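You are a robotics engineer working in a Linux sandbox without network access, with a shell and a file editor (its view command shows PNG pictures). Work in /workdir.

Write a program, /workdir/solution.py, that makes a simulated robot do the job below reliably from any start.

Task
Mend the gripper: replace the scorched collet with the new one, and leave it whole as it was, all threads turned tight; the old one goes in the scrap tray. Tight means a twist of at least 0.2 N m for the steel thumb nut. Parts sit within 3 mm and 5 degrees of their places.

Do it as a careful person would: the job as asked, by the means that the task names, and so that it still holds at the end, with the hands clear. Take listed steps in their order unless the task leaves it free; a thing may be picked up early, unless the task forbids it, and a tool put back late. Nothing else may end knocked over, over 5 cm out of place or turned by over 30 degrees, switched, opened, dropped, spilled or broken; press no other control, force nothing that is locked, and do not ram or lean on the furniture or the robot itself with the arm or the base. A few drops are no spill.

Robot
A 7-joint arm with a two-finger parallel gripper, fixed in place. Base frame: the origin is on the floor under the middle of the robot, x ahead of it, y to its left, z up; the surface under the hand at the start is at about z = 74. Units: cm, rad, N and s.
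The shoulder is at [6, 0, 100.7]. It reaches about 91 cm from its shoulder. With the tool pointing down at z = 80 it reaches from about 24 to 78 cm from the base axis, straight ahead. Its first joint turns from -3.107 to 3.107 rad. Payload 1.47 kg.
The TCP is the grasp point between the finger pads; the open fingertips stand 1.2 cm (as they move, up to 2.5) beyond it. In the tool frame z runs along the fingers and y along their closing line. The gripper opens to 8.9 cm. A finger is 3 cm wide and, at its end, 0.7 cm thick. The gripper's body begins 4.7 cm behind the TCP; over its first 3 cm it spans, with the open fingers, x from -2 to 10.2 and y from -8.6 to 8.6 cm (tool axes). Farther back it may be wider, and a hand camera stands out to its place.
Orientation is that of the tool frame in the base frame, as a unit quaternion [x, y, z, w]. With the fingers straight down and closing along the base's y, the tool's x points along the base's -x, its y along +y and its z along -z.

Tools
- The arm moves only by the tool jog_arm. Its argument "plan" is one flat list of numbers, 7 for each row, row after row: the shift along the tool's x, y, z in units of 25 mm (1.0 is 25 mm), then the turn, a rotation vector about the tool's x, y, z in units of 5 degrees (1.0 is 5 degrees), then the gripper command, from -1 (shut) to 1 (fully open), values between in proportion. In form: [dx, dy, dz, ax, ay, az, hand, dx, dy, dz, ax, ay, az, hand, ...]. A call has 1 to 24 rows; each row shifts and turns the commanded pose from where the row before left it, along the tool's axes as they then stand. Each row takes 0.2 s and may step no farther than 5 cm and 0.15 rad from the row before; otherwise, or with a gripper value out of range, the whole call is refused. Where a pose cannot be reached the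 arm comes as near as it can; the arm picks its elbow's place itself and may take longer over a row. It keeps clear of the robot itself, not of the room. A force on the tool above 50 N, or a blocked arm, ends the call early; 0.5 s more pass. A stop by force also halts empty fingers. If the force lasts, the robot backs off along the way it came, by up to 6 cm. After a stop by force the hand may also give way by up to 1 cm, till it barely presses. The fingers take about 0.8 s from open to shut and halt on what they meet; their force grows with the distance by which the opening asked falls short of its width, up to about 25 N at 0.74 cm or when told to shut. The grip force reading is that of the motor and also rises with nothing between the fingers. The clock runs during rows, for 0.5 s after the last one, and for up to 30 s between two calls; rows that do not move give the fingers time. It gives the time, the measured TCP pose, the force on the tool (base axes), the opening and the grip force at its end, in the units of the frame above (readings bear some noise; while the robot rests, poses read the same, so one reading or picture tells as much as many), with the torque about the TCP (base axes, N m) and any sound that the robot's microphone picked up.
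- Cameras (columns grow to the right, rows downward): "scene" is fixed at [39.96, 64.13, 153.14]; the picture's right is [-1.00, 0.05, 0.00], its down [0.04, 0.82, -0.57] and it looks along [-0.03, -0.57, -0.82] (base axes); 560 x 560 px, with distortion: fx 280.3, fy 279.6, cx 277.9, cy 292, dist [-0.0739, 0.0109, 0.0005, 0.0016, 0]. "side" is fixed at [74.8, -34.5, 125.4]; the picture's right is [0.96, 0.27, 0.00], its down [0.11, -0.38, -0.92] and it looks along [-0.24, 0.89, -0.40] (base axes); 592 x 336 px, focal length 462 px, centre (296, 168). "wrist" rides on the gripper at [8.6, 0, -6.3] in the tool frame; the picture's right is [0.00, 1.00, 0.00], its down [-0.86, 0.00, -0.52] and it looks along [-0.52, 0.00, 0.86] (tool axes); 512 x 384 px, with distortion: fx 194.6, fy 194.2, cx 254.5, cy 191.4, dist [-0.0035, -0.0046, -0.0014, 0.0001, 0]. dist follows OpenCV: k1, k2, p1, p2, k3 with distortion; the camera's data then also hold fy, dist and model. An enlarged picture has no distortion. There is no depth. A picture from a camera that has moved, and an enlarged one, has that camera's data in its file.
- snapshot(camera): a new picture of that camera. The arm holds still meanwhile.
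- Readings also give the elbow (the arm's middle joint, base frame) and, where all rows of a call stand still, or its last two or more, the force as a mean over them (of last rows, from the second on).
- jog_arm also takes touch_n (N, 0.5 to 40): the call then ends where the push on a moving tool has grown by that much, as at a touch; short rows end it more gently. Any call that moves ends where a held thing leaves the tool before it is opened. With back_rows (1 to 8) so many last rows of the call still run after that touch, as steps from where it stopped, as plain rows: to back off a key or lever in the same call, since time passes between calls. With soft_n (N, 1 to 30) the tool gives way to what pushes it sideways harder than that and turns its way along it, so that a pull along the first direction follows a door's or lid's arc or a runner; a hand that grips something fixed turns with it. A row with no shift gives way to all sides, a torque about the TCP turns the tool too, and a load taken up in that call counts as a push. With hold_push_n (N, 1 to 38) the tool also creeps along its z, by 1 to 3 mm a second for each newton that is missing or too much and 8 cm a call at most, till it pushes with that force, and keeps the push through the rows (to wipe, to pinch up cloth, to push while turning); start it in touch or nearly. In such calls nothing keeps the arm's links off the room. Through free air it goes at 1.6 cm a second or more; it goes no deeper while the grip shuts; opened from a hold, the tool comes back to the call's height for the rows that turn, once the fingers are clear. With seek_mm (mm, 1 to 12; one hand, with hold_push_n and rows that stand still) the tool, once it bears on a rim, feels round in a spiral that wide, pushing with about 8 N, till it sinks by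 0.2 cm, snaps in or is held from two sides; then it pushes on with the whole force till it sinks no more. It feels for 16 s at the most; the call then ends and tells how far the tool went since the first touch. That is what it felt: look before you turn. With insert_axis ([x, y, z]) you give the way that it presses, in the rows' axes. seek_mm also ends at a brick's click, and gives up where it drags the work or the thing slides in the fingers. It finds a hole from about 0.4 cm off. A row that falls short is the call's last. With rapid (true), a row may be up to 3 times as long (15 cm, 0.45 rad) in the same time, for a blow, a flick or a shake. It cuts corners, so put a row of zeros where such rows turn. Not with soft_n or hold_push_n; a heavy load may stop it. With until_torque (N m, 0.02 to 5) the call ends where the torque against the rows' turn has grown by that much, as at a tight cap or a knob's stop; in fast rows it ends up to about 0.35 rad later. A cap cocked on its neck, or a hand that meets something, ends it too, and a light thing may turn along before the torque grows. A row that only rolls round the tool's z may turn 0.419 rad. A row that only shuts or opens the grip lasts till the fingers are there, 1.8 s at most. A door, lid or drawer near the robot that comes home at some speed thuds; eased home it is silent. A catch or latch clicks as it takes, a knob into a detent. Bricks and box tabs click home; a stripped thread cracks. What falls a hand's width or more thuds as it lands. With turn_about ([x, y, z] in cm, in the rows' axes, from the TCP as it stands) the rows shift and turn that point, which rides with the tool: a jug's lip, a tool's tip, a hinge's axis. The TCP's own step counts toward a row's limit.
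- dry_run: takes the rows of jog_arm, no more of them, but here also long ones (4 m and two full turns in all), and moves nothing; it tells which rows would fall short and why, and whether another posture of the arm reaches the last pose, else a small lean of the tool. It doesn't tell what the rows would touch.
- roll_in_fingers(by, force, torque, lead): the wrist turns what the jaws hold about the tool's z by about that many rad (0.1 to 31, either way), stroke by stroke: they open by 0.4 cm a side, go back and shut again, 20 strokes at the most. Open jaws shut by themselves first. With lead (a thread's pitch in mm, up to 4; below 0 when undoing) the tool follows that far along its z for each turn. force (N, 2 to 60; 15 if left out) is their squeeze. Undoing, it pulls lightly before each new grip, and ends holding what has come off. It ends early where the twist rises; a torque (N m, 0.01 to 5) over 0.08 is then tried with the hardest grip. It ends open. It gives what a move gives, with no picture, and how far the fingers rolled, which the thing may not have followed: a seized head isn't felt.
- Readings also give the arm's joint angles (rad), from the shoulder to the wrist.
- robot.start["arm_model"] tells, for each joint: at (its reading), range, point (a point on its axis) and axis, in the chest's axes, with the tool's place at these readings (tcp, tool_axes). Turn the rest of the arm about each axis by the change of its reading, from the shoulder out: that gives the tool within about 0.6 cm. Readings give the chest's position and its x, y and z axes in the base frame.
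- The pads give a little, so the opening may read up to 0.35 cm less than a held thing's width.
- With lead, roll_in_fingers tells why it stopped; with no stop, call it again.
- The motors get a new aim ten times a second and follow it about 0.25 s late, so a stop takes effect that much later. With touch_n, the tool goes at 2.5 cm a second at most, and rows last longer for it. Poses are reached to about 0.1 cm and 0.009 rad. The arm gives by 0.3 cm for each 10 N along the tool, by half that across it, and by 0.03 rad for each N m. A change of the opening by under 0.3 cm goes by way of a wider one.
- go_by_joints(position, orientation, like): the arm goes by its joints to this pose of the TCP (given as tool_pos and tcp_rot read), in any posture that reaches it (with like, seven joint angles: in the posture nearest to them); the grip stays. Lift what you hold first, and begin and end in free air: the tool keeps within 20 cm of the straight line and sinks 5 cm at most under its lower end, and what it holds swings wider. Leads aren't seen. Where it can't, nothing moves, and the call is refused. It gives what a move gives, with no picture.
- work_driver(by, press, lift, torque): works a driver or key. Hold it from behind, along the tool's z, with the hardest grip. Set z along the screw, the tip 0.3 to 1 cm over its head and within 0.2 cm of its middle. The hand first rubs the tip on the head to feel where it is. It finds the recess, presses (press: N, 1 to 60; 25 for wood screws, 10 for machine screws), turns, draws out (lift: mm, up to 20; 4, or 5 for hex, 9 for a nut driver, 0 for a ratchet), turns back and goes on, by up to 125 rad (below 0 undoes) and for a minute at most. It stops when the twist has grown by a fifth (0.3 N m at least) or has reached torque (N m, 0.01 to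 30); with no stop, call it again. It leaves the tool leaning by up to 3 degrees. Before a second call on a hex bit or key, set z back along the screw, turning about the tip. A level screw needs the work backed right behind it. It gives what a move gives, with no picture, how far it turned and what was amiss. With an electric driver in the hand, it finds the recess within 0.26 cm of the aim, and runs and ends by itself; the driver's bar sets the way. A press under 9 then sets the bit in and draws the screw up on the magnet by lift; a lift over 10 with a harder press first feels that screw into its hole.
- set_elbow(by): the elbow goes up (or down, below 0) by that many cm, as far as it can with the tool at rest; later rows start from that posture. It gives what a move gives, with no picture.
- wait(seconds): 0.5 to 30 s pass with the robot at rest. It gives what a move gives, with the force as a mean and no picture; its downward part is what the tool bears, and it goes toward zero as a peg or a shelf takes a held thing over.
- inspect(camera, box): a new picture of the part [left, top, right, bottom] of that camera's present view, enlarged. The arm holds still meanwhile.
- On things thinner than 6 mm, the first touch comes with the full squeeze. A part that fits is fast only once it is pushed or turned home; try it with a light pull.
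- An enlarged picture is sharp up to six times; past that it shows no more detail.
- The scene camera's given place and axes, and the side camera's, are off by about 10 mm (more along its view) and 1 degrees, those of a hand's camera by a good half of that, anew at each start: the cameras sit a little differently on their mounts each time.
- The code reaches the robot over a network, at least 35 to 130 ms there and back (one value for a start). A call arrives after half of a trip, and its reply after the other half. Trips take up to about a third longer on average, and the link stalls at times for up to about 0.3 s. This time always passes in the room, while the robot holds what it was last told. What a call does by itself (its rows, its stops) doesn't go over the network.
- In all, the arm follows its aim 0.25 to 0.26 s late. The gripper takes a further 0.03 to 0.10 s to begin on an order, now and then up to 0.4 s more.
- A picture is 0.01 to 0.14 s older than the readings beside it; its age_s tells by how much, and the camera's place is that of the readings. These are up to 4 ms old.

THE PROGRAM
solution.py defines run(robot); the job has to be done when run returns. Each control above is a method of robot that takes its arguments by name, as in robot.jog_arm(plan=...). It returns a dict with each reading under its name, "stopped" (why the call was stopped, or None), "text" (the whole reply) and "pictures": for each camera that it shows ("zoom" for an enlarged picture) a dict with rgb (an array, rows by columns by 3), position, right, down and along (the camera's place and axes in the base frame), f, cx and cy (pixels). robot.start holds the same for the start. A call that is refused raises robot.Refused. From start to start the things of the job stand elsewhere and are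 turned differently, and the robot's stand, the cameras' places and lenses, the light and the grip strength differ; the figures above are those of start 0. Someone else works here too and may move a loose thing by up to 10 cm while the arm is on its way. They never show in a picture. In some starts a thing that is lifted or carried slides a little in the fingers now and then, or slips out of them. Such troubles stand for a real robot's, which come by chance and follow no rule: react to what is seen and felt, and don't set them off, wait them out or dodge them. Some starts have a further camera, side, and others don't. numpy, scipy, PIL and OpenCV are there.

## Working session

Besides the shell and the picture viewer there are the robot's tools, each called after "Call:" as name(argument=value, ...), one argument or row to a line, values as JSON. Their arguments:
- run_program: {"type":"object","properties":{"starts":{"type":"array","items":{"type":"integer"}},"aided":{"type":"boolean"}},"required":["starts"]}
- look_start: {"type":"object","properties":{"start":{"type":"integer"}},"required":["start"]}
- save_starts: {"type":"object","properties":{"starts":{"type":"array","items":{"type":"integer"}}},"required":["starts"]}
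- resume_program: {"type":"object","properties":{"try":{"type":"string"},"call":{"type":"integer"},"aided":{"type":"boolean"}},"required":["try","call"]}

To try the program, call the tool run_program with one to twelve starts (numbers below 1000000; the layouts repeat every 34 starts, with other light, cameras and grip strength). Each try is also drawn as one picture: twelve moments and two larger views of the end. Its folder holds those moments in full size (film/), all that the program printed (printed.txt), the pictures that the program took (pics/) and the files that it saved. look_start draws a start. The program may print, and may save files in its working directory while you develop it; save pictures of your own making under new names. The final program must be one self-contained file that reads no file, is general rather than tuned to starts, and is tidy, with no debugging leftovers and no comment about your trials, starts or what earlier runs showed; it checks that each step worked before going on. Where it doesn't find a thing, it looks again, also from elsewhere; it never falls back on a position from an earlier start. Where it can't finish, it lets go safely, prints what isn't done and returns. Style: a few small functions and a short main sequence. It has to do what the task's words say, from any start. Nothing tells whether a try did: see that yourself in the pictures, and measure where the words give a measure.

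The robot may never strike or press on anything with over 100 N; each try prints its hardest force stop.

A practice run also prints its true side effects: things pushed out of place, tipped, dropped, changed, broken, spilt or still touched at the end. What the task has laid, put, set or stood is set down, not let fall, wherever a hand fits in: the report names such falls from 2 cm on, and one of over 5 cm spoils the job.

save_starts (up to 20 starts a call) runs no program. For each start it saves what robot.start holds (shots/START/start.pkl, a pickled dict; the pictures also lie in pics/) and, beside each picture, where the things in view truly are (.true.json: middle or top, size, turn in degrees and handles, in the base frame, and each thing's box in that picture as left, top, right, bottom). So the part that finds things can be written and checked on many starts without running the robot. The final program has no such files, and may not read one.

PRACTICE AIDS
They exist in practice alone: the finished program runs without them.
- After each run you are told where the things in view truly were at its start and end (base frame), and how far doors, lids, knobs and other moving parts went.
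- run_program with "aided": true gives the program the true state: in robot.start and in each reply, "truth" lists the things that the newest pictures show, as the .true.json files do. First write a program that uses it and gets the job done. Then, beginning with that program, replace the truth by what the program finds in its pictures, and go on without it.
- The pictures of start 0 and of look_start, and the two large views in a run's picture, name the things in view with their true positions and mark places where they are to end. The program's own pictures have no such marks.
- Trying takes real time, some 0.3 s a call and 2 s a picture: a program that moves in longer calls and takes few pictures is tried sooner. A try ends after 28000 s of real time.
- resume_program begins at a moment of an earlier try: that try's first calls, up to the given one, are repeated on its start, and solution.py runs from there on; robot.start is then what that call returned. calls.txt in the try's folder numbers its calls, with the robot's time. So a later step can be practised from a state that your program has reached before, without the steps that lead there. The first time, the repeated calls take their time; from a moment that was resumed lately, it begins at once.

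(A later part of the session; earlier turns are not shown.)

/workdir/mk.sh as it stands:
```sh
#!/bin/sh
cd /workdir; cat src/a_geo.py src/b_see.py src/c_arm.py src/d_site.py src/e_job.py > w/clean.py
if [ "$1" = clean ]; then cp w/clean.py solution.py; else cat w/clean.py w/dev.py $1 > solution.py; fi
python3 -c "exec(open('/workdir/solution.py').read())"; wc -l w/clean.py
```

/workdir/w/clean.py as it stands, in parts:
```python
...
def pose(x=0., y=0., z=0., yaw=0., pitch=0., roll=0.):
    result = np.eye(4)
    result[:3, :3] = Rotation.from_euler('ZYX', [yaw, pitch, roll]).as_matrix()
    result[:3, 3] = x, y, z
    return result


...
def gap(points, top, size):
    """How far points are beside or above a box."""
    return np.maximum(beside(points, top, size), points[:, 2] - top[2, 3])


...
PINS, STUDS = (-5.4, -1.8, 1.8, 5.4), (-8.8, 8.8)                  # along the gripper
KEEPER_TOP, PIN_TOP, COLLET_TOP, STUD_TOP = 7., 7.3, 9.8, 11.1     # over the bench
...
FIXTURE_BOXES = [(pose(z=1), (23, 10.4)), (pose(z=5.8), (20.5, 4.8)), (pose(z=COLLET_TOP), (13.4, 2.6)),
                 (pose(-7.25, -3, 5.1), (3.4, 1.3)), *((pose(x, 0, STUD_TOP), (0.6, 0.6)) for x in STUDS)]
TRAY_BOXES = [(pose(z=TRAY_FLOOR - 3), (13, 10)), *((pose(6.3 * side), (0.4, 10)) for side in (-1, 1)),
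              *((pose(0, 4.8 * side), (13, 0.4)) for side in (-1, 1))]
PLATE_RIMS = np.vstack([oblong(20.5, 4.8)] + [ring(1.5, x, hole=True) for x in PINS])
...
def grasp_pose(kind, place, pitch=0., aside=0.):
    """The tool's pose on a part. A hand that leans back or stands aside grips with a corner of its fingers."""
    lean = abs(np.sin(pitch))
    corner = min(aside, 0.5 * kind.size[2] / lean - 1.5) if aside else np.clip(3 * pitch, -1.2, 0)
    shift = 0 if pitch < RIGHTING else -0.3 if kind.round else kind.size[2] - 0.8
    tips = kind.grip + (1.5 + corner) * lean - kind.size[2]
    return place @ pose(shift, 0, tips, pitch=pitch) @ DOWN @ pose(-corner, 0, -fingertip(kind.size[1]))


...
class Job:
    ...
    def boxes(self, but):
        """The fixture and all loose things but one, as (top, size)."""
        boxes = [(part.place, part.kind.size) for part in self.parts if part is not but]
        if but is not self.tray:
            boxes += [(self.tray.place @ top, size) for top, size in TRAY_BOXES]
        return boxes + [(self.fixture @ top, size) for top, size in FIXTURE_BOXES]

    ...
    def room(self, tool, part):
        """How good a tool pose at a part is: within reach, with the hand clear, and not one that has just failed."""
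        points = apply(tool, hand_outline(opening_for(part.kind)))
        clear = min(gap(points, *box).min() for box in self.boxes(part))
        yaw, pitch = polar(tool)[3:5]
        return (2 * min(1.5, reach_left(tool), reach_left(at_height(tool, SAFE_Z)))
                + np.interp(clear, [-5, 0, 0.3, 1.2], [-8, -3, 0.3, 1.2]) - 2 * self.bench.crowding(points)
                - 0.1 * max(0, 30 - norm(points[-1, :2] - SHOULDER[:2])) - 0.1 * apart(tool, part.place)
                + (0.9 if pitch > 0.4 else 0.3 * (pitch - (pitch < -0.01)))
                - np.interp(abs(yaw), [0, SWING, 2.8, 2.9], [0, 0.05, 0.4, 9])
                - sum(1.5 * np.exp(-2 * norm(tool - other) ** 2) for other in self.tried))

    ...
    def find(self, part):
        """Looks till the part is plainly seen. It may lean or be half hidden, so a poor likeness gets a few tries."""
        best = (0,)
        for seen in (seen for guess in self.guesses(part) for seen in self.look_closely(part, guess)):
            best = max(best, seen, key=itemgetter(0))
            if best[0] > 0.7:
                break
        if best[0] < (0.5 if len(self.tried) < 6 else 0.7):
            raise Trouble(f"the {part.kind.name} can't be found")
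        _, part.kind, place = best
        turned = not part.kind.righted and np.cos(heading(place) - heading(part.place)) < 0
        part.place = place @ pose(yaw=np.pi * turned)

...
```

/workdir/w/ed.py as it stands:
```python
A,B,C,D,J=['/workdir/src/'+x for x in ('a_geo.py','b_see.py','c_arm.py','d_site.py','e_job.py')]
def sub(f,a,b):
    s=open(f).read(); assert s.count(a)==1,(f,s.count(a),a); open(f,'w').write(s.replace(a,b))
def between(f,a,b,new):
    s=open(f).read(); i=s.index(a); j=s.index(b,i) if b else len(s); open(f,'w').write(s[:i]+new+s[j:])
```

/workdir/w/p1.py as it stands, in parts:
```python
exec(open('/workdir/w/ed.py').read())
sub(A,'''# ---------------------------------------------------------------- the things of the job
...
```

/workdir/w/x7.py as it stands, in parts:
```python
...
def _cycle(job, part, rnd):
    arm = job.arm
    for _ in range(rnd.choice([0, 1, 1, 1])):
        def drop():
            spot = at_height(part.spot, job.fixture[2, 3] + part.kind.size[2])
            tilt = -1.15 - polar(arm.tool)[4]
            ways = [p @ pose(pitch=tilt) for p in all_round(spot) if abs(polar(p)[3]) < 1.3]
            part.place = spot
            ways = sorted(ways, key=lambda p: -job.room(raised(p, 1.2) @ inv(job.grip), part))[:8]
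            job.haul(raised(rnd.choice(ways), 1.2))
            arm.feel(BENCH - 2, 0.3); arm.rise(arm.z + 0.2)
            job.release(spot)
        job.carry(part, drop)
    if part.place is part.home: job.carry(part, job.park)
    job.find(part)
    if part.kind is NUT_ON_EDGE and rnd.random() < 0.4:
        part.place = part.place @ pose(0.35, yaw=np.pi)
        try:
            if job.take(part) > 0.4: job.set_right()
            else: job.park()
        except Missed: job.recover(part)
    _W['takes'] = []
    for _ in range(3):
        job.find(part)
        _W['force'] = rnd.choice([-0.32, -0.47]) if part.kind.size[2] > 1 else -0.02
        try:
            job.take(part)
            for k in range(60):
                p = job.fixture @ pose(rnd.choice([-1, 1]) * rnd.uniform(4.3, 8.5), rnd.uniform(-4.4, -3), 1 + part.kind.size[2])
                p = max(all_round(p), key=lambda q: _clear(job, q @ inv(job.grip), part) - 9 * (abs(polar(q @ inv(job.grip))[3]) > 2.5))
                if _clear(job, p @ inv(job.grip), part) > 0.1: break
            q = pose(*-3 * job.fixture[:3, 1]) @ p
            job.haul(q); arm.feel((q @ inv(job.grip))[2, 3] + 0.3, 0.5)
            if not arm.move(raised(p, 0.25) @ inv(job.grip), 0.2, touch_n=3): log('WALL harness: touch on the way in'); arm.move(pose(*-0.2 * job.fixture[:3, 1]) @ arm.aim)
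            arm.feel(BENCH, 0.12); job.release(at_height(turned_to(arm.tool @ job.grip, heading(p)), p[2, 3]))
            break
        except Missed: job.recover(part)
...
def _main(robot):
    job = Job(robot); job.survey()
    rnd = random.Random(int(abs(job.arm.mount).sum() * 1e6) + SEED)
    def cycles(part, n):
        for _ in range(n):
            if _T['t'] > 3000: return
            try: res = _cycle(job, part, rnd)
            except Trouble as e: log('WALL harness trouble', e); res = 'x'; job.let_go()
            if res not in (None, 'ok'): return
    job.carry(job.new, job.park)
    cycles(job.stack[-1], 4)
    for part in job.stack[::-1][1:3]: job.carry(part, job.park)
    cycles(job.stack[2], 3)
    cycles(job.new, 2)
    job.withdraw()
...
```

```bash
cd /workdir && python3 - <<'E'
exec(open('/workdir/w/ed.py').read())
sub(A,"""                 (pose(-7.25, -3, 5.1), (3.4, 1.3)), *((pose(x, 0, STUD_TOP), (0.6, 0.6)) for x in STUDS)]
""","""                 *((pose(x, 0, STUD_TOP), (0.6, 0.6)) for x in STUDS)]
AIR_FITTINGS = pose(-7.25, -3, 5.1), (3.4, 1.3)
""")
sub(J,"""        clear = min(gap(points, *box).min() for box in self.boxes(part))
""","""        boxes = [*self.boxes(part), (self.fixture @ AIR_FITTINGS[0], AIR_FITTINGS[1])]
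        clear = min(gap(points, *box).min() for box in boxes)
""")
sub(J,"""    lean = abs(np.sin(pitch))
    corner = min(aside, 0.5 * kind.size[2] / lean - 1.5) if""","""    lean, waist = abs(np.sin(pitch)), (kind.size[2] + kind.rims[:, 0, 2].min()) / 2
    corner = min(aside, waist / lean - 1.5) if""")
sub(J,"(0.5 if len(self.tried) < 6 else 0.7)","(0.56 if len(self.tried) < 6 else 0.7)")
f='/workdir/w/x7.py'
sub(f,"cycles(job.stack[-1], 4)","cycles(job.stack[-1], 3)")
sub(f,"cycles(job.stack[2], 3)\n    cycles(job.new, 2)","cycles(job.stack[2], 1)")
sub(f,"rnd.choice([0, 1, 1, 1])","1")
sub(f,"rnd.random() < 0.4","rnd.random() < 0.6")
sub(f,"rnd.choice([-1, 1]) * rnd.uniform(4.3, 8.5), rnd.uniform(-4.4, -3)","(-1 if k < 40 else 1) * rnd.uniform(4.3, 9), rnd.uniform(-4.4, -3)")
sub(f,"_T['t'] > 3000","_T['t'] > 1500")
E
./mk.sh w/x7.py
```

```text
1086 w/clean.py
```

Call:
run_program(
  starts=[28,3,14,19,26,31],
  aided=true,
)

```text
start 28: the program ran to its end; ended at 1511 s after 738 calls; force stops 0; side effects: none; picture: runs/040_start28/film.png
truly, at the start (base frame, cm): collet middle [60.2, 39.5, 81.8], turned -45.0 degrees; new collet middle [56.0, 32.1, 76.0], turned 13.0 degrees; collet middle [65.3, 34.4, 81.8], turned -45.0 degrees; collet middle [67.8, 31.9, 81.8], turned -45.0 degrees; silver keeper plate middle [64.0, 35.7, 80.6], turned -45.0 degrees; black stripper plate middle [64.0, 35.7, 83.4], turned -45.0 degrees; white spacer middle [57.8, 41.9, 82.0], turned -45.0 degrees; white spacer middle [70.2, 29.5, 82.0], turned -45.0 degrees; steel thumb nut middle [57.8, 41.9, 84.5], turned -45.0 degrees; steel thumb nut middle [70.2, 29.5, 84.5], turned -45.0 degrees; scorched collet middle [62.7, 37.0, 81.8], turned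 -45.0 degrees; scrap top [41.0, 52.2, 74.4], turned -51.0 degrees
truly, at the end (base frame, cm): collet middle [60.2, 39.5, 81.8], turned -46.0 degrees; new collet middle [47.8, 28.1, 76.0], turned 3.0 degrees; collet middle [65.3, 34.4, 81.8], turned -45.0 degrees; collet middle [67.8, 31.9, 81.8], turned -45.0 degrees; silver keeper plate middle [64.1, 35.7, 80.6], turned -45.0 degrees; black stripper plate middle [32.6, 35.4, 74.4], turned -45.0 degrees; white spacer middle [57.8, 41.9, 82.0], turned -44.0 degrees; white spacer middle [55.4, 39.8, 75.7], turned 49.0 degrees; steel thumb nut middle [47.9, 19.9, 74.7], turned -170.0 degrees; steel thumb nut middle [52.0, 11.0, 74.7], turned -152.0 degrees; scorched collet middle [62.7, 37.0, 81.8], turned -45.0 degrees; scrap top [41.0, 52.2, 74.4], turned -51.0 degrees; scrap tray middle [41.0, 52.2, 75.5], turned -51.0 degrees

start 3: the program ran to its end; ended at 1918 s after 914 calls; force stops 0; side effects: none; picture: runs/040_start3/film.png
truly, at the start (base frame, cm): collet middle [60.5, -19.6, 81.8], turned -90.0 degrees; new collet middle [54.6, -47.9, 76.0], turned -165.0 degrees; collet middle [60.5, -26.8, 81.8], turned -90.0 degrees; collet middle [60.5, -30.4, 81.8], turned -90.0 degrees; silver keeper plate middle [60.5, -25.0, 80.6], turned -90.0 degrees; black stripper plate middle [60.5, -25.0, 83.4], turned -90.0 degrees; white spacer middle [60.5, -33.8, 82.0], turned -90.0 degrees; steel thumb nut middle [60.5, -16.2, 84.5], turned -90.0 degrees; steel thumb nut middle [60.5, -33.8, 84.5], turned -90.0 degrees; scorched collet middle [60.5, -23.2, 81.8], turned -90.0 degrees; scrap top [69.7, 2.1, 74.4], turned -99.0 degrees
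truly, at the end (base frame, cm): collet middle [60.5, -19.6, 81.8], turned -90.0 degrees; new collet middle [56.4, -3.0, 76.0], turned -112.0 degrees; collet middle [60.5, -26.8, 81.8], turned -90.0 degrees; collet middle [60.5, -30.4, 81.8], turned -90.0 degrees; silver keeper plate middle [60.5, -25.0, 80.6], turned -90.0 degrees; black stripper plate middle [38.5, -52.6, 74.4], turned -90.0 degrees; white spacer middle [60.5, -16.2, 82.0], turned -90.0 degrees; white spacer middle [60.5, -33.8, 82.0], turned -90.0 degrees; steel thumb nut middle [38.0, -17.1, 74.7], turned 165.0 degrees; steel thumb nut middle [57.1, -16.3, 75.7], turned 154.0 degrees; scorched collet middle [60.5, -23.2, 81.8], turned -90.0 degrees; scrap top [69.7, 2.1, 74.4], turned -99.0 degrees

start 14: the program ran to its end; ended at 2098 s after 1023 calls; force stops 0; side effects: none; picture: runs/040_start14/film.png
truly, at the start (base frame, cm): collet middle [60.2, 32.5, 81.8], turned -45.0 degrees; new collet middle [84.3, 13.2, 76.0], turned 47.0 degrees; collet middle [65.3, 27.4, 81.8], turned -45.0 degrees; collet middle [67.8, 24.8, 81.8], turned -45.0 degrees; silver keeper plate middle [64.0, 28.6, 80.6], turned -45.0 degrees; black stripper plate middle [64.0, 28.6, 83.4], turned -45.0 degrees; white spacer middle [57.8, 34.9, 82.0], turned -45.0 degrees; steel thumb nut middle [57.8, 34.9, 84.5], turned -45.0 degrees; steel thumb nut middle [70.2, 22.4, 84.5], turned -45.0 degrees; scorched collet middle [62.7, 29.9, 81.8], turned -45.0 degrees; scrap top [45.3, 42.8, 74.4], turned -82.0 degrees
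truly, at the end (base frame, cm): collet middle [60.2, 32.5, 81.8], turned -45.0 degrees; new collet middle [59.1, 8.8, 76.0], turned 47.0 degrees; collet middle [65.3, 27.4, 81.8], turned -45.0 degrees; collet middle [67.8, 24.8, 81.8], turned -45.0 degrees; silver keeper plate middle [64.1, 28.6, 80.6], turned -45.0 degrees; black stripper plate middle [35.4, 25.5, 74.4], turned -45.0 degrees; white spacer middle [57.8, 34.9, 82.0], turned -47.0 degrees; white spacer middle [55.6, 32.4, 75.7], turned -37.0 degrees; steel thumb nut middle [51.0, 9.9, 74.7], turned -171.0 degrees; steel thumb nut middle [29.4, 44.2, 74.7], turned -37.0 degrees; scorched collet middle [62.7, 29.9, 81.8], turned -45.0 degrees; scrap top [45.3, 42.8, 74.4], turned -82.0 degrees

start 19: the program ran to its end; ended at 1879 s after 875 calls; force stops 0; side effects: none; picture: runs/040_start19/film.png
truly, at the start (base frame, cm): collet middle [19.6, 60.5, 81.8], turned 0.0 degrees; new collet middle [45.0, 53.2, 76.0], turned 135.0 degrees; collet middle [26.8, 60.5, 81.8], turned 0.0 degrees; collet middle [30.4, 60.5, 81.8], turned 0.0 degrees; silver keeper plate middle [25.0, 60.5, 80.6], turned 0.0 degrees; black stripper plate middle [25.0, 60.5, 83.4], turned 0.0 degrees; white spacer middle [33.8, 60.5, 82.0], turned 0.0 degrees; steel thumb nut middle [16.2, 60.5, 84.5], turned 0.0 degrees; steel thumb nut middle [33.8, 60.5, 84.5], turned 0.0 degrees; scorched collet middle [23.2, 60.5, 81.8], turned 0.0 degrees; scrap top [1.9, 61.0, 74.4], turned -1.0 degrees
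truly, at the end (base frame, cm): collet middle [19.6, 60.5, 81.8], turned 0.0 degrees; new collet middle [31.1, 43.1, 76.0], turned 141.0 degrees; collet middle [26.8, 60.5, 81.8], turned 0.0 degrees; collet middle [30.4, 60.5, 81.8], turned 0.0 degrees; silver keeper plate middle [25.0, 60.5, 80.6], turned 0.0 degrees; black stripper plate middle [-10.5, 43.6, 74.4], turned 0.0 degrees; white spacer middle [16.2, 60.5, 82.0], turned 0.0 degrees; white spacer middle [-6.1, 35.8, 74.7], turned 149.0 degrees; steel thumb nut middle [11.2, 38.0, 74.7], turned -110.0 degrees; steel thumb nut middle [24.1, 38.0, 74.7], turned 153.0 degrees; scorched collet middle [23.2, 60.5, 81.8], turned 0.0 degrees; scrap top [1.9, 61.0, 74.4], turned -1.0 degrees; scrap tray middle [1.9, 61.0, 75.5], turned -1.0 degrees

start 26: the program ran to its end; ended at 1374 s after 677 calls; force stops 0; side effects: none; picture: runs/040_start26/film.png
truly, at the start (base frame, cm): collet middle [53.1, 46.6, 81.8], turned -45.0 degrees; new collet middle [80.8, 37.4, 76.0], turned 28.0 degrees; collet middle [58.2, 41.5, 81.8], turned -45.0 degrees; collet middle [60.7, 39.0, 81.8], turned -45.0 degrees; silver keeper plate middle [56.9, 42.8, 80.6], turned -45.0 degrees; black stripper plate middle [56.9, 42.8, 83.4], turned -45.0 degrees; white spacer middle [50.7, 49.0, 82.0], turned -45.0 degrees; steel thumb nut middle [50.7, 49.0, 84.5], turned -45.0 degrees; steel thumb nut middle [63.1, 36.6, 84.5], turned -45.0 degrees; scorched collet middle [55.6, 44.1, 81.8], turned -45.0 degrees; scrap top [43.0, 61.6, 74.4], turned -71.0 degrees
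truly, at the end (base frame, cm): collet middle [53.1, 46.6, 81.8], turned -45.0 degrees; new collet middle [51.0, 10.7, 76.0], turned 15.0 degrees; collet middle [58.2, 41.5, 81.8], turned -45.0 degrees; collet middle [60.7, 39.0, 81.8], turned -45.0 degrees; silver keeper plate middle [56.9, 42.8, 80.6], turned -45.0 degrees; black stripper plate middle [20.1, 56.1, 74.4], turned -45.0 degrees; white spacer middle [50.7, 49.0, 82.0], turned -45.0 degrees; white spacer middle [17.7, 44.5, 75.0], turned 69.0 degrees; steel thumb nut middle [30.8, 36.5, 74.7], turned -134.0 degrees; steel thumb nut middle [48.1, 19.1, 74.7], turned -163.0 degrees; scorched collet middle [55.7, 44.1, 81.8], turned -45.0 degrees; scrap top [43.0, 61.6, 74.4], turned -71.0 degrees; scrap tray middle [43.0, 61.6, 75.5], turned -71.0 degrees

start 31: the program ran to its end; ended at 1172 s after 582 calls; force stops 0; side effects: none; picture: runs/040_start31/film.png
truly, at the start (base frame, cm): collet middle [53.1, 39.5, 81.8], turned -45.0 degrees; new collet middle [40.9, 38.2, 76.0], turned -100.0 degrees; collet middle [58.2, 34.4, 81.8], turned -45.0 degrees; collet middle [60.7, 31.9, 81.8], turned -45.0 degrees; silver keeper plate middle [56.9, 35.7, 80.6], turned -45.0 degrees; black stripper plate middle [56.9, 35.7, 83.4], turned -45.0 degrees; white spacer middle [50.7, 41.9, 82.0], turned -45.0 degrees; white spacer middle [63.1, 29.5, 82.0], turned -45.0 degrees; steel thumb nut middle [50.7, 41.9, 84.5], turned -45.0 degrees; steel thumb nut middle [63.1, 29.5, 84.5], turned -45.0 degrees; scorched collet middle [55.6, 37.0, 81.8], turned -45.0 degrees; scrap top [32.2, 54.7, 74.4], turned -27.0 degrees
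truly, at the end (base frame, cm): collet middle [53.1, 39.5, 81.8], turned -45.0 degrees; new collet middle [55.8, 11.2, 76.0], turned -140.0 degrees; collet middle [58.2, 34.4, 81.8], turned -45.0 degrees; collet middle [60.7, 31.9, 81.8], turned -45.0 degrees; silver keeper plate middle [56.9, 35.7, 80.6], turned -45.0 degrees; black stripper plate middle [40.2, 20.6, 74.4], turned -45.0 degrees; white spacer middle [50.7, 41.9, 82.0], turned -45.0 degrees; white spacer middle [66.5, 12.7, 75.0], turned -128.0 degrees; steel thumb nut middle [24.7, 38.1, 74.7], turned -124.0 degrees; steel thumb nut middle [15.9, 44.9, 74.7], turned 8.0 degrees; scorched collet middle [55.7, 37.0, 81.8], turned -45.0 degrees; scrap top [32.2, 54.7, 74.4], turned -27.0 degrees
```

```bash
cd /workdir; grep '^WALL ' runs/040_*/log.txt | sed 's/runs.040_//; s/.log.txt:WALL//' | cut -c1-330
```

```text
start14 harness: touch on the way in
start14 thumb nut shot 24 [-0.47] ([-7.4, -4.8, 1.7], 0, 307) ok in 68 s [-0.47, 0.0]
start14 harness: touch on the way in
start14 thumb nut shot 33 [-0.32] ([-8.7, -4.2, 1.7], 180, 37) ok in 176 s [-0.92, 0.45, 0.45, 0.0]
start14 harness: touch on the way in
start14 thumb nut shot 45 [-0.32] ([-7.3, -4.3, 1.7], 0, 351) ok in 128 s ['-0.92 b nut is gripped badly', '-0.62 b nut is gripped badly', -0.47, 0.0]
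start14 spacer shot 56 [-0.02] ([-8.6, -3.3, 1.7], 90, 8) FAILED the spacer can't be found in 938 s ['0.45 omething is in the way', '0.00 omething is in the way', '-0.17 omething is in the way', '-0.02 omething is in the way', '-0.92 omething is in the way', '-0.02 omething is in the way']
start19 harness: touch on the way in
start19 thumb nut shot 27 ['-0.32 the fingers are empty', -0.32] ([-8.0, -4.5, 1.7], 180, 76) ok in 167 s [-0.77, 0.45, 0.45, -0.0]
start19 thumb nut shot 37 [-0.32] ([-8.8, -4.1, 1.7], 180, 128) ok in 155 s [-0.32, 0.45, 0.45, 0.0]
start19 harness: touch on the way in
start19 thumb nut shot 49 [-0.47] ([-4.7, -4.7, 1.7], 0, 193) ok in 79 s [-0.47, 0.0]
start19 harness trouble the spacer couldn't be moved
start26 harness: touch on the way in
start26 thumb nut shot 24 [-0.47] ([-7.7, -4.6, 1.7], 0, 234) ok in 83 s [-0.92, 0.0]
start26 harness: touch on the way in
start26 thumb nut shot 37 [-0.32] ([-8.2, -4.7, 1.7], 180, 114) ok in 140 s [-0.02, 0.45, 0.0]
start26 harness: touch on the way in
start26 thumb nut shot 48 [-0.47] ([-7.2, -4.9, 1.7], 180, 83) ok in 153 s [-0.47, 0.45, 0.45, 0.0]
start26 spacer shot 58 [-0.02] ([-9.0, -4.5, 1.7], 90, 184) ok in 109 s [-0.02, 0.45, -0.0]
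start28 harness: touch on the way in
start28 thumb nut shot 23 [-0.47] ([-7.8, -4.9, 1.7], 180, 50) ok in 149 s [-0.47, 0.45, 0.45, 0.0]
start28 harness: touch on the way in
start28 thumb nut shot 34 [-0.32] ([-5.1, -4.0, 1.7], 0, 218) ok in 67 s [-0.17, 0.0]
start28 harness: touch on the way in
start28 thumb nut shot 45 [-0.32] ([-8.4, -4.6, 1.7], 180, 37) ok in 118 s [-0.92, 0.45, 0.0]
start28 spacer shot 52 [-0.02] ([-8.7, -3.5, 1.7], 90, 93) FAILED the spacer couldn't be moved in 328 s ['0.00 omething is in the way', '-0.17 omething is in the way', '-0.02  the way at the spacer', '-0.02  the way at the spacer', '0.00 omething is in the way', '0.00 omething is in the way', '-0.92  the way at the spacer', '0.4
start3 thumb nut shot 30 [-0.32] ([-8.7, -3.4, 1.7], 0, 244) FAILED the thumb nut can't be found in 1365 s ['-0.60 the fingers are empty', '-0.92 omething is in the way', '-0.17 e way at the thumb nut', '-0.30 omething is in the way', '-0.17 omething is in the way', '-0.92 omething is in the way']
start31 thumb nut shot 24 [-0.47] ([-8.7, -3.9, 1.7], 0, 252) ok in 74 s [-0.32, 0.0]
start31 harness: touch on the way in
start31 thumb nut shot 38 [-0.47] ([-5.0, -4.5, 1.7], 0, 211) ok in 71 s [-0.32, 0.0]
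start31 harness: touch on the way in
start31 thumb nut shot 47 [-0.47] ([-6.5, -8.1, 0.7], 180, 166) ok in 147 s [0.45, 0.45, 0.0]
start31 spacer shot 56 [-0.02] ([-8.4, -4.3, 1.7], 90, 54) ok in 120 s [-0.02, 0.45, 0.0]
```

```bash
cd /workdir; ls; tail -n 80 runs/040_start19/log.txt | cut -c1-260
```

```text
__pycache__
mk.sh
pics
runs
shots
solution.py
src
src_023
src_025
src_026
src_030
src_031
src_033
src_037
src_v014
start0
w
     . 1804.3 [-5.41 37.17 77.04][58.4 25.5 -0.1] aim [ 0.01 -0.04  0.03] F [0.5, -0.8, -0.7] Tz 0.03 w 3.81 0.1 q3 0.042 q5 0.333 q7 0.464 ez 126.66 
   feel 77.07097418726994 0.3 -> True z 77.04 (0.0s)
     . 1805.7 [-5.41 37.16 77.05][58.5 26.  -0. ] aim [ 0.01 -0.03  0.02] F [0.7, 0.4, 0.4] Tz -0.02 w 1.47 27.8 q3 0.042 q5 0.335 q7 0.463 ez 126.59 
     . 1808.9 [-5.4  37.13 81.64][58.5 26.  -0. ] aim [-0.    0.    0.01] F [0.0, -0.5, -0.7] Tz 0.02 w 1.47 27.9 q3 0.047 q5 0.314 q7 0.499 ez 128.1 
   feel 81.65337527205972 0.4 -> True z 81.64 (0.0s)
 SET_RIGHT 1808.9
  roomiest  -> [-6.95 33.96 76.02][59.3  0.   0. ] polar [ 1.99 35.   76.12 -0.95 -1.12 -0.  ] room 3.3 (0.1s)
 SET_DOWN 1808.9 [-6.95 33.96 76.02][59.3  0.   0. ]
  HAUL 1808.9 [-6.95 33.96 76.02][59.3  0.   0. ]
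     . 1809.7 [-5.4  37.08 82.23][58.5 26.  -0. ] aim [-0.    0.05  0.04] F [-0.3, -0.3, -0.1] Tz 0.01 w 1.47 28.2 q3 0.049 q5 0.311 q7 0.504 ez 128.29 
     . 1813.9 [-7.16 34.15 82.26][ 58.8 -25.5   0.3] aim [0. 0. 0.] F [-0.2, -0.2, -0.1] Tz 0.0 w 1.47 28.0 q3 1.801 q5 -1.405 q7 2.101 ez 124.49 {'out of reach, approached as far as the arm can': "row 9 (row 9: the arm would meet the robot's body; short by 0.
  HAUL RAISED Missed("the arm doesn't get there")
 SET_DOWN RAISED Missed("the arm doesn't get there")
 SET_RIGHT RAISED Missed("the arm doesn't get there")
RECOVER 1813.9 spacer
 LET_GO 1813.9
     . 1814.9 [-7.16 34.17 82.26][ 58.8 -25.5   0.3] aim [ 0.   -0.02  0.  ] F [-0.7, 0.7, 1.1] Tz 0.0 w 1.47 28.1 q3 1.799 q5 -1.403 q7 2.1 ez 124.49 
     . 1819.0 [-7.23 34.14 77.56][ 58.8 -25.5   0.3] aim [0. 0. 0.] F [-0.3, 0.7, 0.9] Tz 0.01 w 1.47 27.8 q3 1.517 q5 -1.557 q7 2.236 ez 124.37 {'stopped': "stopped in row 18: touch; the commanded pose now lies on the row's line, as far along as the tool got"
     . 1820.0 [-7.23 34.15 77.55][ 58.8 -25.5   0.3] aim [0. 0. 0.] F [1.1, 0.9, -0.5] Tz 0.01 w 1.47 28.0 q3 1.517 q5 -1.557 q7 2.236 ez 124.62 {'stopped': "stopped in row 2: touch; the commanded pose now lies on the row's line, as far along as the tool got",
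   feel 74.0 0.3 -> False z 77.55 (0.0s)
     . 1821.2 [-7.18 34.22 77.55][ 58.8 -25.5   0.3] aim [-0.05 -0.07  0.  ] F [-0.1, 0.6, -1.0] Tz -0.01 w 2.87 0.1 q3 1.515 q5 -1.559 q7 2.234 ez 124.43 
     . 1824.5 [-7.18 34.09 82.66][ 58.7 -25.4   0.3] aim [0. 0. 0.] F [0.0, -0.4, 0.1] Tz 0.0 w 2.87 0.0 q3 1.775 q5 -1.531 q7 2.122 ez 117.66 {'out of reach, approached as far as the arm can': "row 11 (row 11: the arm would meet the robot's body; short by 0.4
   FEEL RAISED Missed("the arm doesn't get there")
 FIND 1824.5 spacer
  UNWIND 1824.5 1.9034511524763085
     . 1825.3 [-7.17 34.09 82.64][ 58.8 -25.5   0.3] aim [0. 0. 0.] F [0.3, -0.3, 0.1] Tz 0.02 w 2.87 0.1 q3 1.775 q5 -1.532 q7 2.122 ez 117.66 {'out of reach, approached as far as the arm can': "row 1 (row 1: the arm would meet the robot's body; short by 2.4 
     . 1828.6 [-10.97  49.19 104.01][109.1  -0.1  -0.1] aim [0. 0. 0.] F [-0.2, 0.3, 0.0] Tz 0.03 w 2.87 0.0 q3 0.138 q5 -0.023 q7 0.014 ez 129.25 
     . 1831.2 [-4.38 30.17 91.02][108.8 -30.8   0.2] aim [-0.07  0.08 -0.02] F [-0.4, 0.2, 0.4] Tz 0.03 w 2.87 0.1 q3 0.079 q5 0.138 q7 -0.087 ez 123.99 
   shot 68 [196, 131, 322, 225]
   candidates spacer [-6.3  35.6  76.02][-180.    0.    0.] 2.0 0.1 -> ['0.33 [-6.4  35.5  76.02]', '0.33 [-5.9  36.5  76.02]', '0.16 [-5.6  35.3  76.02]'] (0.0s)
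     fit   <lambda>   -> [-0.03, 0.063, 0.001, 0.0, 0.0, 0.0] 0.42 (0.0s)
     fit   <lambda>   -> [-0.025, 0.001, -0.0, 0.0, 0.0, 0.0] 0.40 (0.0s)
  recognise spacer [-6.3  35.6  76.02][-180.    0.    0.] -> 0.33 [-5.87 36.5  76.02][-180.    0.    0.] truth [([-6.1, 36.0, 74.7], 149.0, 90)] (0.0s)
   candidates spacer LYING [-6.3  35.6  74.82][-180.    0.    0.] 2.0 0.1 -> ['0.89 [-6.1  36.   74.82]', '0.31 [-5.4  35.6  74.82]', '0.27 [-6.8  36.4  74.82]'] (0.1s)
  recognise spacer LYING [-6.3  35.6  74.82][-180.    0.    0.] -> 0.89 [-6.1  36.   74.82][-121.6    0.     0. ] ERR [ 0.   -0.    0.12] yaw 149.0 tilt 90 (0.1s)
 TAKE 1831.2 spacer LYING
  grasps spacer LYING -> [-5.53 36.92 77.07][58.4 25.8 -0. ] polar [ 1.87 38.68 77.07 -0.85  0.45 -0.  ] room 5.0 (0.7s)
     . 1834.0 [-4.38 30.18 91.03][108.8 -30.8   0.2] aim [-0.07  0.07 -0.03] F [0.4, 0.2, -0.3] Tz 0.01 w 3.79 0.0 q3 0.079 q5 0.138 q7 -0.087 ez 123.99 
     . 1837.5 [-5.59 36.9  90.01][58.4 25.9 -0.1] aim [ 0.06  0.02 -0.01] F [-0.7, -0.3, -0.2] Tz 0.03 w 3.79 0.0 q3 0.033 q5 0.291 q7 0.56 ez 129.65 
     . 1842.6 [-5.51 36.89 79.99][58.6 25.8 -0.1] aim [-0.02  0.03 -0.12] F [0.3, 0.1, -0.1] Tz -0.01 w 3.79 0.0 q3 0.065 q5 0.318 q7 0.49 ez 127.7 
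   settle [-5.53 36.92 79.87][58.4 25.8 -0. ] 0.08 -> off [ 0.02 -0.03  0.12] (0.0s)
     . 1845.5 [-5.57 36.93 77.24][58.4 25.9 -0.1] aim [ 0.04 -0.01 -0.17] F [-0.7, -1.1, -0.4] Tz -0.01 w 3.79 0.0 q3 0.073 q5 0.326 q7 0.473 ez 126.61 
   feel 77.07097418726994 0.3 -> True z 77.24 (0.0s)
     . 1846.8 [-5.57 36.93 77.24][58.4 25.8 -0.2] aim [ 0.04 -0.01 -0.17] F [-0.3, -0.5, 0.0] Tz 0.0 w 1.47 27.6 q3 0.073 q5 0.326 q7 0.473 ez 126.61 
     . 1850.1 [-5.54 36.86 81.95][58.4 25.8 -0.2] aim [ 0.01  0.06 -0.11] F [0.2, 0.0, 0.4] Tz 0.0 w 1.47 27.1 q3 0.08 q5 0.307 q7 0.51 ez 127.8 
   feel 81.84238835687793 0.4 -> True z 81.95 (0.0s)
 SET_RIGHT 1850.1
  roomiest  -> [-6.95 33.96 76.02][59.3  0.   0. ] polar [ 1.99 34.89 76.09 -0.95 -1.12 -0.  ] room 3.3 (0.0s)
 SET_DOWN 1850.1 [-6.95 33.96 76.02][59.3  0.   0. ]
  HAUL 1850.1 [-6.95 33.96 76.02][59.3  0.   0. ]
     . 1850.9 [-5.5  36.95 82.55][58.5 25.8  0. ] aim [-0.03 -0.03 -0.14] F [0.1, 0.3, 0.4] Tz 0.03 w 1.47 27.5 q3 0.08 q5 0.304 q7 0.513 ez 128.07 
     . 1854.3 [-7.02 34.26 82.6 ][ 58.7 -22.5   0.2] aim [0. 0. 0.] F [-0.5, 0.9, -0.1] Tz -0.01 w 1.47 28.6 q3 2.304 q5 -0.998 q7 1.833 ez 130.38 {'out of reach, approached as far as the arm can': "row 8 (row 8: the arm would meet the robot's body; short by 0
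  HAUL RAISED Missed("the arm doesn't get there")
 SET_DOWN RAISED Missed("the arm doesn't get there")
 SET_RIGHT RAISED Missed("the arm doesn't get there")
RECOVER 1854.3 spacer
 LET_GO 1854.3
     . 1855.3 [-7.01 34.27 82.59][ 58.7 -22.4   0.1] aim [-0.01 -0.01  0.01] F [-0.7, 0.7, 0.5] Tz -0.02 w 1.47 27.8 q3 2.302 q5 -0.997 q7 1.829 ez 129.87 
     . 1860.2 [-7.06 34.26 77.66][ 58.7 -22.4   0.1] aim [0. 0. 0.] F [0.7, 0.4, -0.2] Tz 0.04 w 1.47 27.7 q3 1.424 q5 -1.314 q7 2.1 ez 128.96 {'stopped': "stopped in row 19: touch; the commanded pose now lies on the row's line, as far along as the tool got", 
     . 1861.2 [-7.05 34.28 77.62][ 58.7 -22.4   0.1] aim [0. 0. 0.] F [0.6, -0.8, 0.8] Tz 0.0 w 1.47 28.0 q3 1.417 q5 -1.316 q7 2.1 ez 128.96 {'stopped': "stopped in row 2: touch; the commanded pose now lies on the row's line, as far along as the tool got", 's
   feel 74.0 0.3 -> False z 77.62 (0.0s)
     . 1862.7 [-7.09 34.18 77.64][ 58.7 -22.4   0.1] aim [ 0.04  0.1  -0.02] F [0.2, 0.0, 0.0] Tz 0.0 w 2.87 0.1 q3 1.421 q5 -1.314 q7 2.101 ez 128.73 
     . 1868.1 [-7.03 34.26 89.61][ 58.7 -22.5   0.2] aim [-0.02  0.02 -0.11] F [-0.4, 0.1, 0.0] Tz 0.02 w 2.87 0.0 q3 2.166 q5 -1.079 q7 1.834 ez 125.85 
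     . 1869.1 [-7.05 34.31 90.1 ][ 58.7 -22.5   0.2] aim [ 0.   -0.03 -0.1 ] F [0.8, -0.5, 0.3] Tz 0.01 w 2.87 0.1 q3 2.18 q5 -1.068 q7 1.826 ez 125.47 
   feel 90.0 0.5 -> True z 90.10 (0.0s)
CARRY RAISED Trouble("the spacer couldn't be moved")
WALL harness trouble the spacer couldn't be moved
 LET_GO 1869.1
     . 1870.1 [-7.04 34.31 90.09][ 58.7 -22.4   0.1] aim [-0.01 -0.03 -0.09] F [0.9, -0.3, 0.5] Tz 0.02 w 2.87 0.0 q3 2.18 q5 -1.068 q7 1.826 ez 125.47 
     . 1871.1 [-7.03 34.29 90.2 ][ 58.7 -22.4   0.1] aim [-0.02 -0.01 -0.11] F [-1.1, -0.1, -0.5] Tz -0.06 w 2.87 0.2 q3 2.183 q5 -1.066 q7 1.824 ez 125.57 
   feel 90.09 0.5 -> True z 90.20 (0.0s)
WITHDRAW 1871.1
 LET_GO 1871.1
     . 1872.1 [-7.03 34.29 90.2 ][ 58.7 -22.4   0.1] aim [-0.02 -0.01 -0.11] F [0.6, -0.3, 0.5] Tz 0.0 w 2.87 0.0 q3 2.182 q5 -1.066 q7 1.824 ez 125.57 
     . 1873.0 [-7.03 34.28 90.28][ 58.7 -22.4   0.1] aim [-0.02  0.   -0.08] F [0.3, -0.2, 0.4] Tz -0.01 w 2.87 0.0 q3 2.185 q5 -1.065 q7 1.824 ez 125.57 
   feel 90.2 0.5 -> True z 90.28 (0.0s)
  UNWIND 1873.0 1.934035099971289
     . 1873.8 [-7.02 34.27 90.4 ][ 58.8 -22.4   0.1] aim [-0.03  0.01 -0.12] F [0.0, 0.3, 0.3] Tz 0.01 w 2.87 0.2 q3 2.189 q5 -1.063 q7 1.822 ez 125.51 
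     . 1875.4 [ -7.12  34.34 104.01][59.  -0.1  0.1] aim [ 0.09 -0.06 -0.01] F [0.1, 0.3, -0.6] Tz 0.01 w 2.87 0.0 q3 2.227 q5 -0.59 q7 1.464 ez 124.08 
     . 1878.7 [-12.45  48.64 104.04][110.8  -0.1   0.1] aim [0. 0. 0.] F [-0.7, 0.0, -1.1] Tz 0.01 w 2.87 0.1 q3 0.154 q5 -0.021 q7 0.017 ez 129.17 
```

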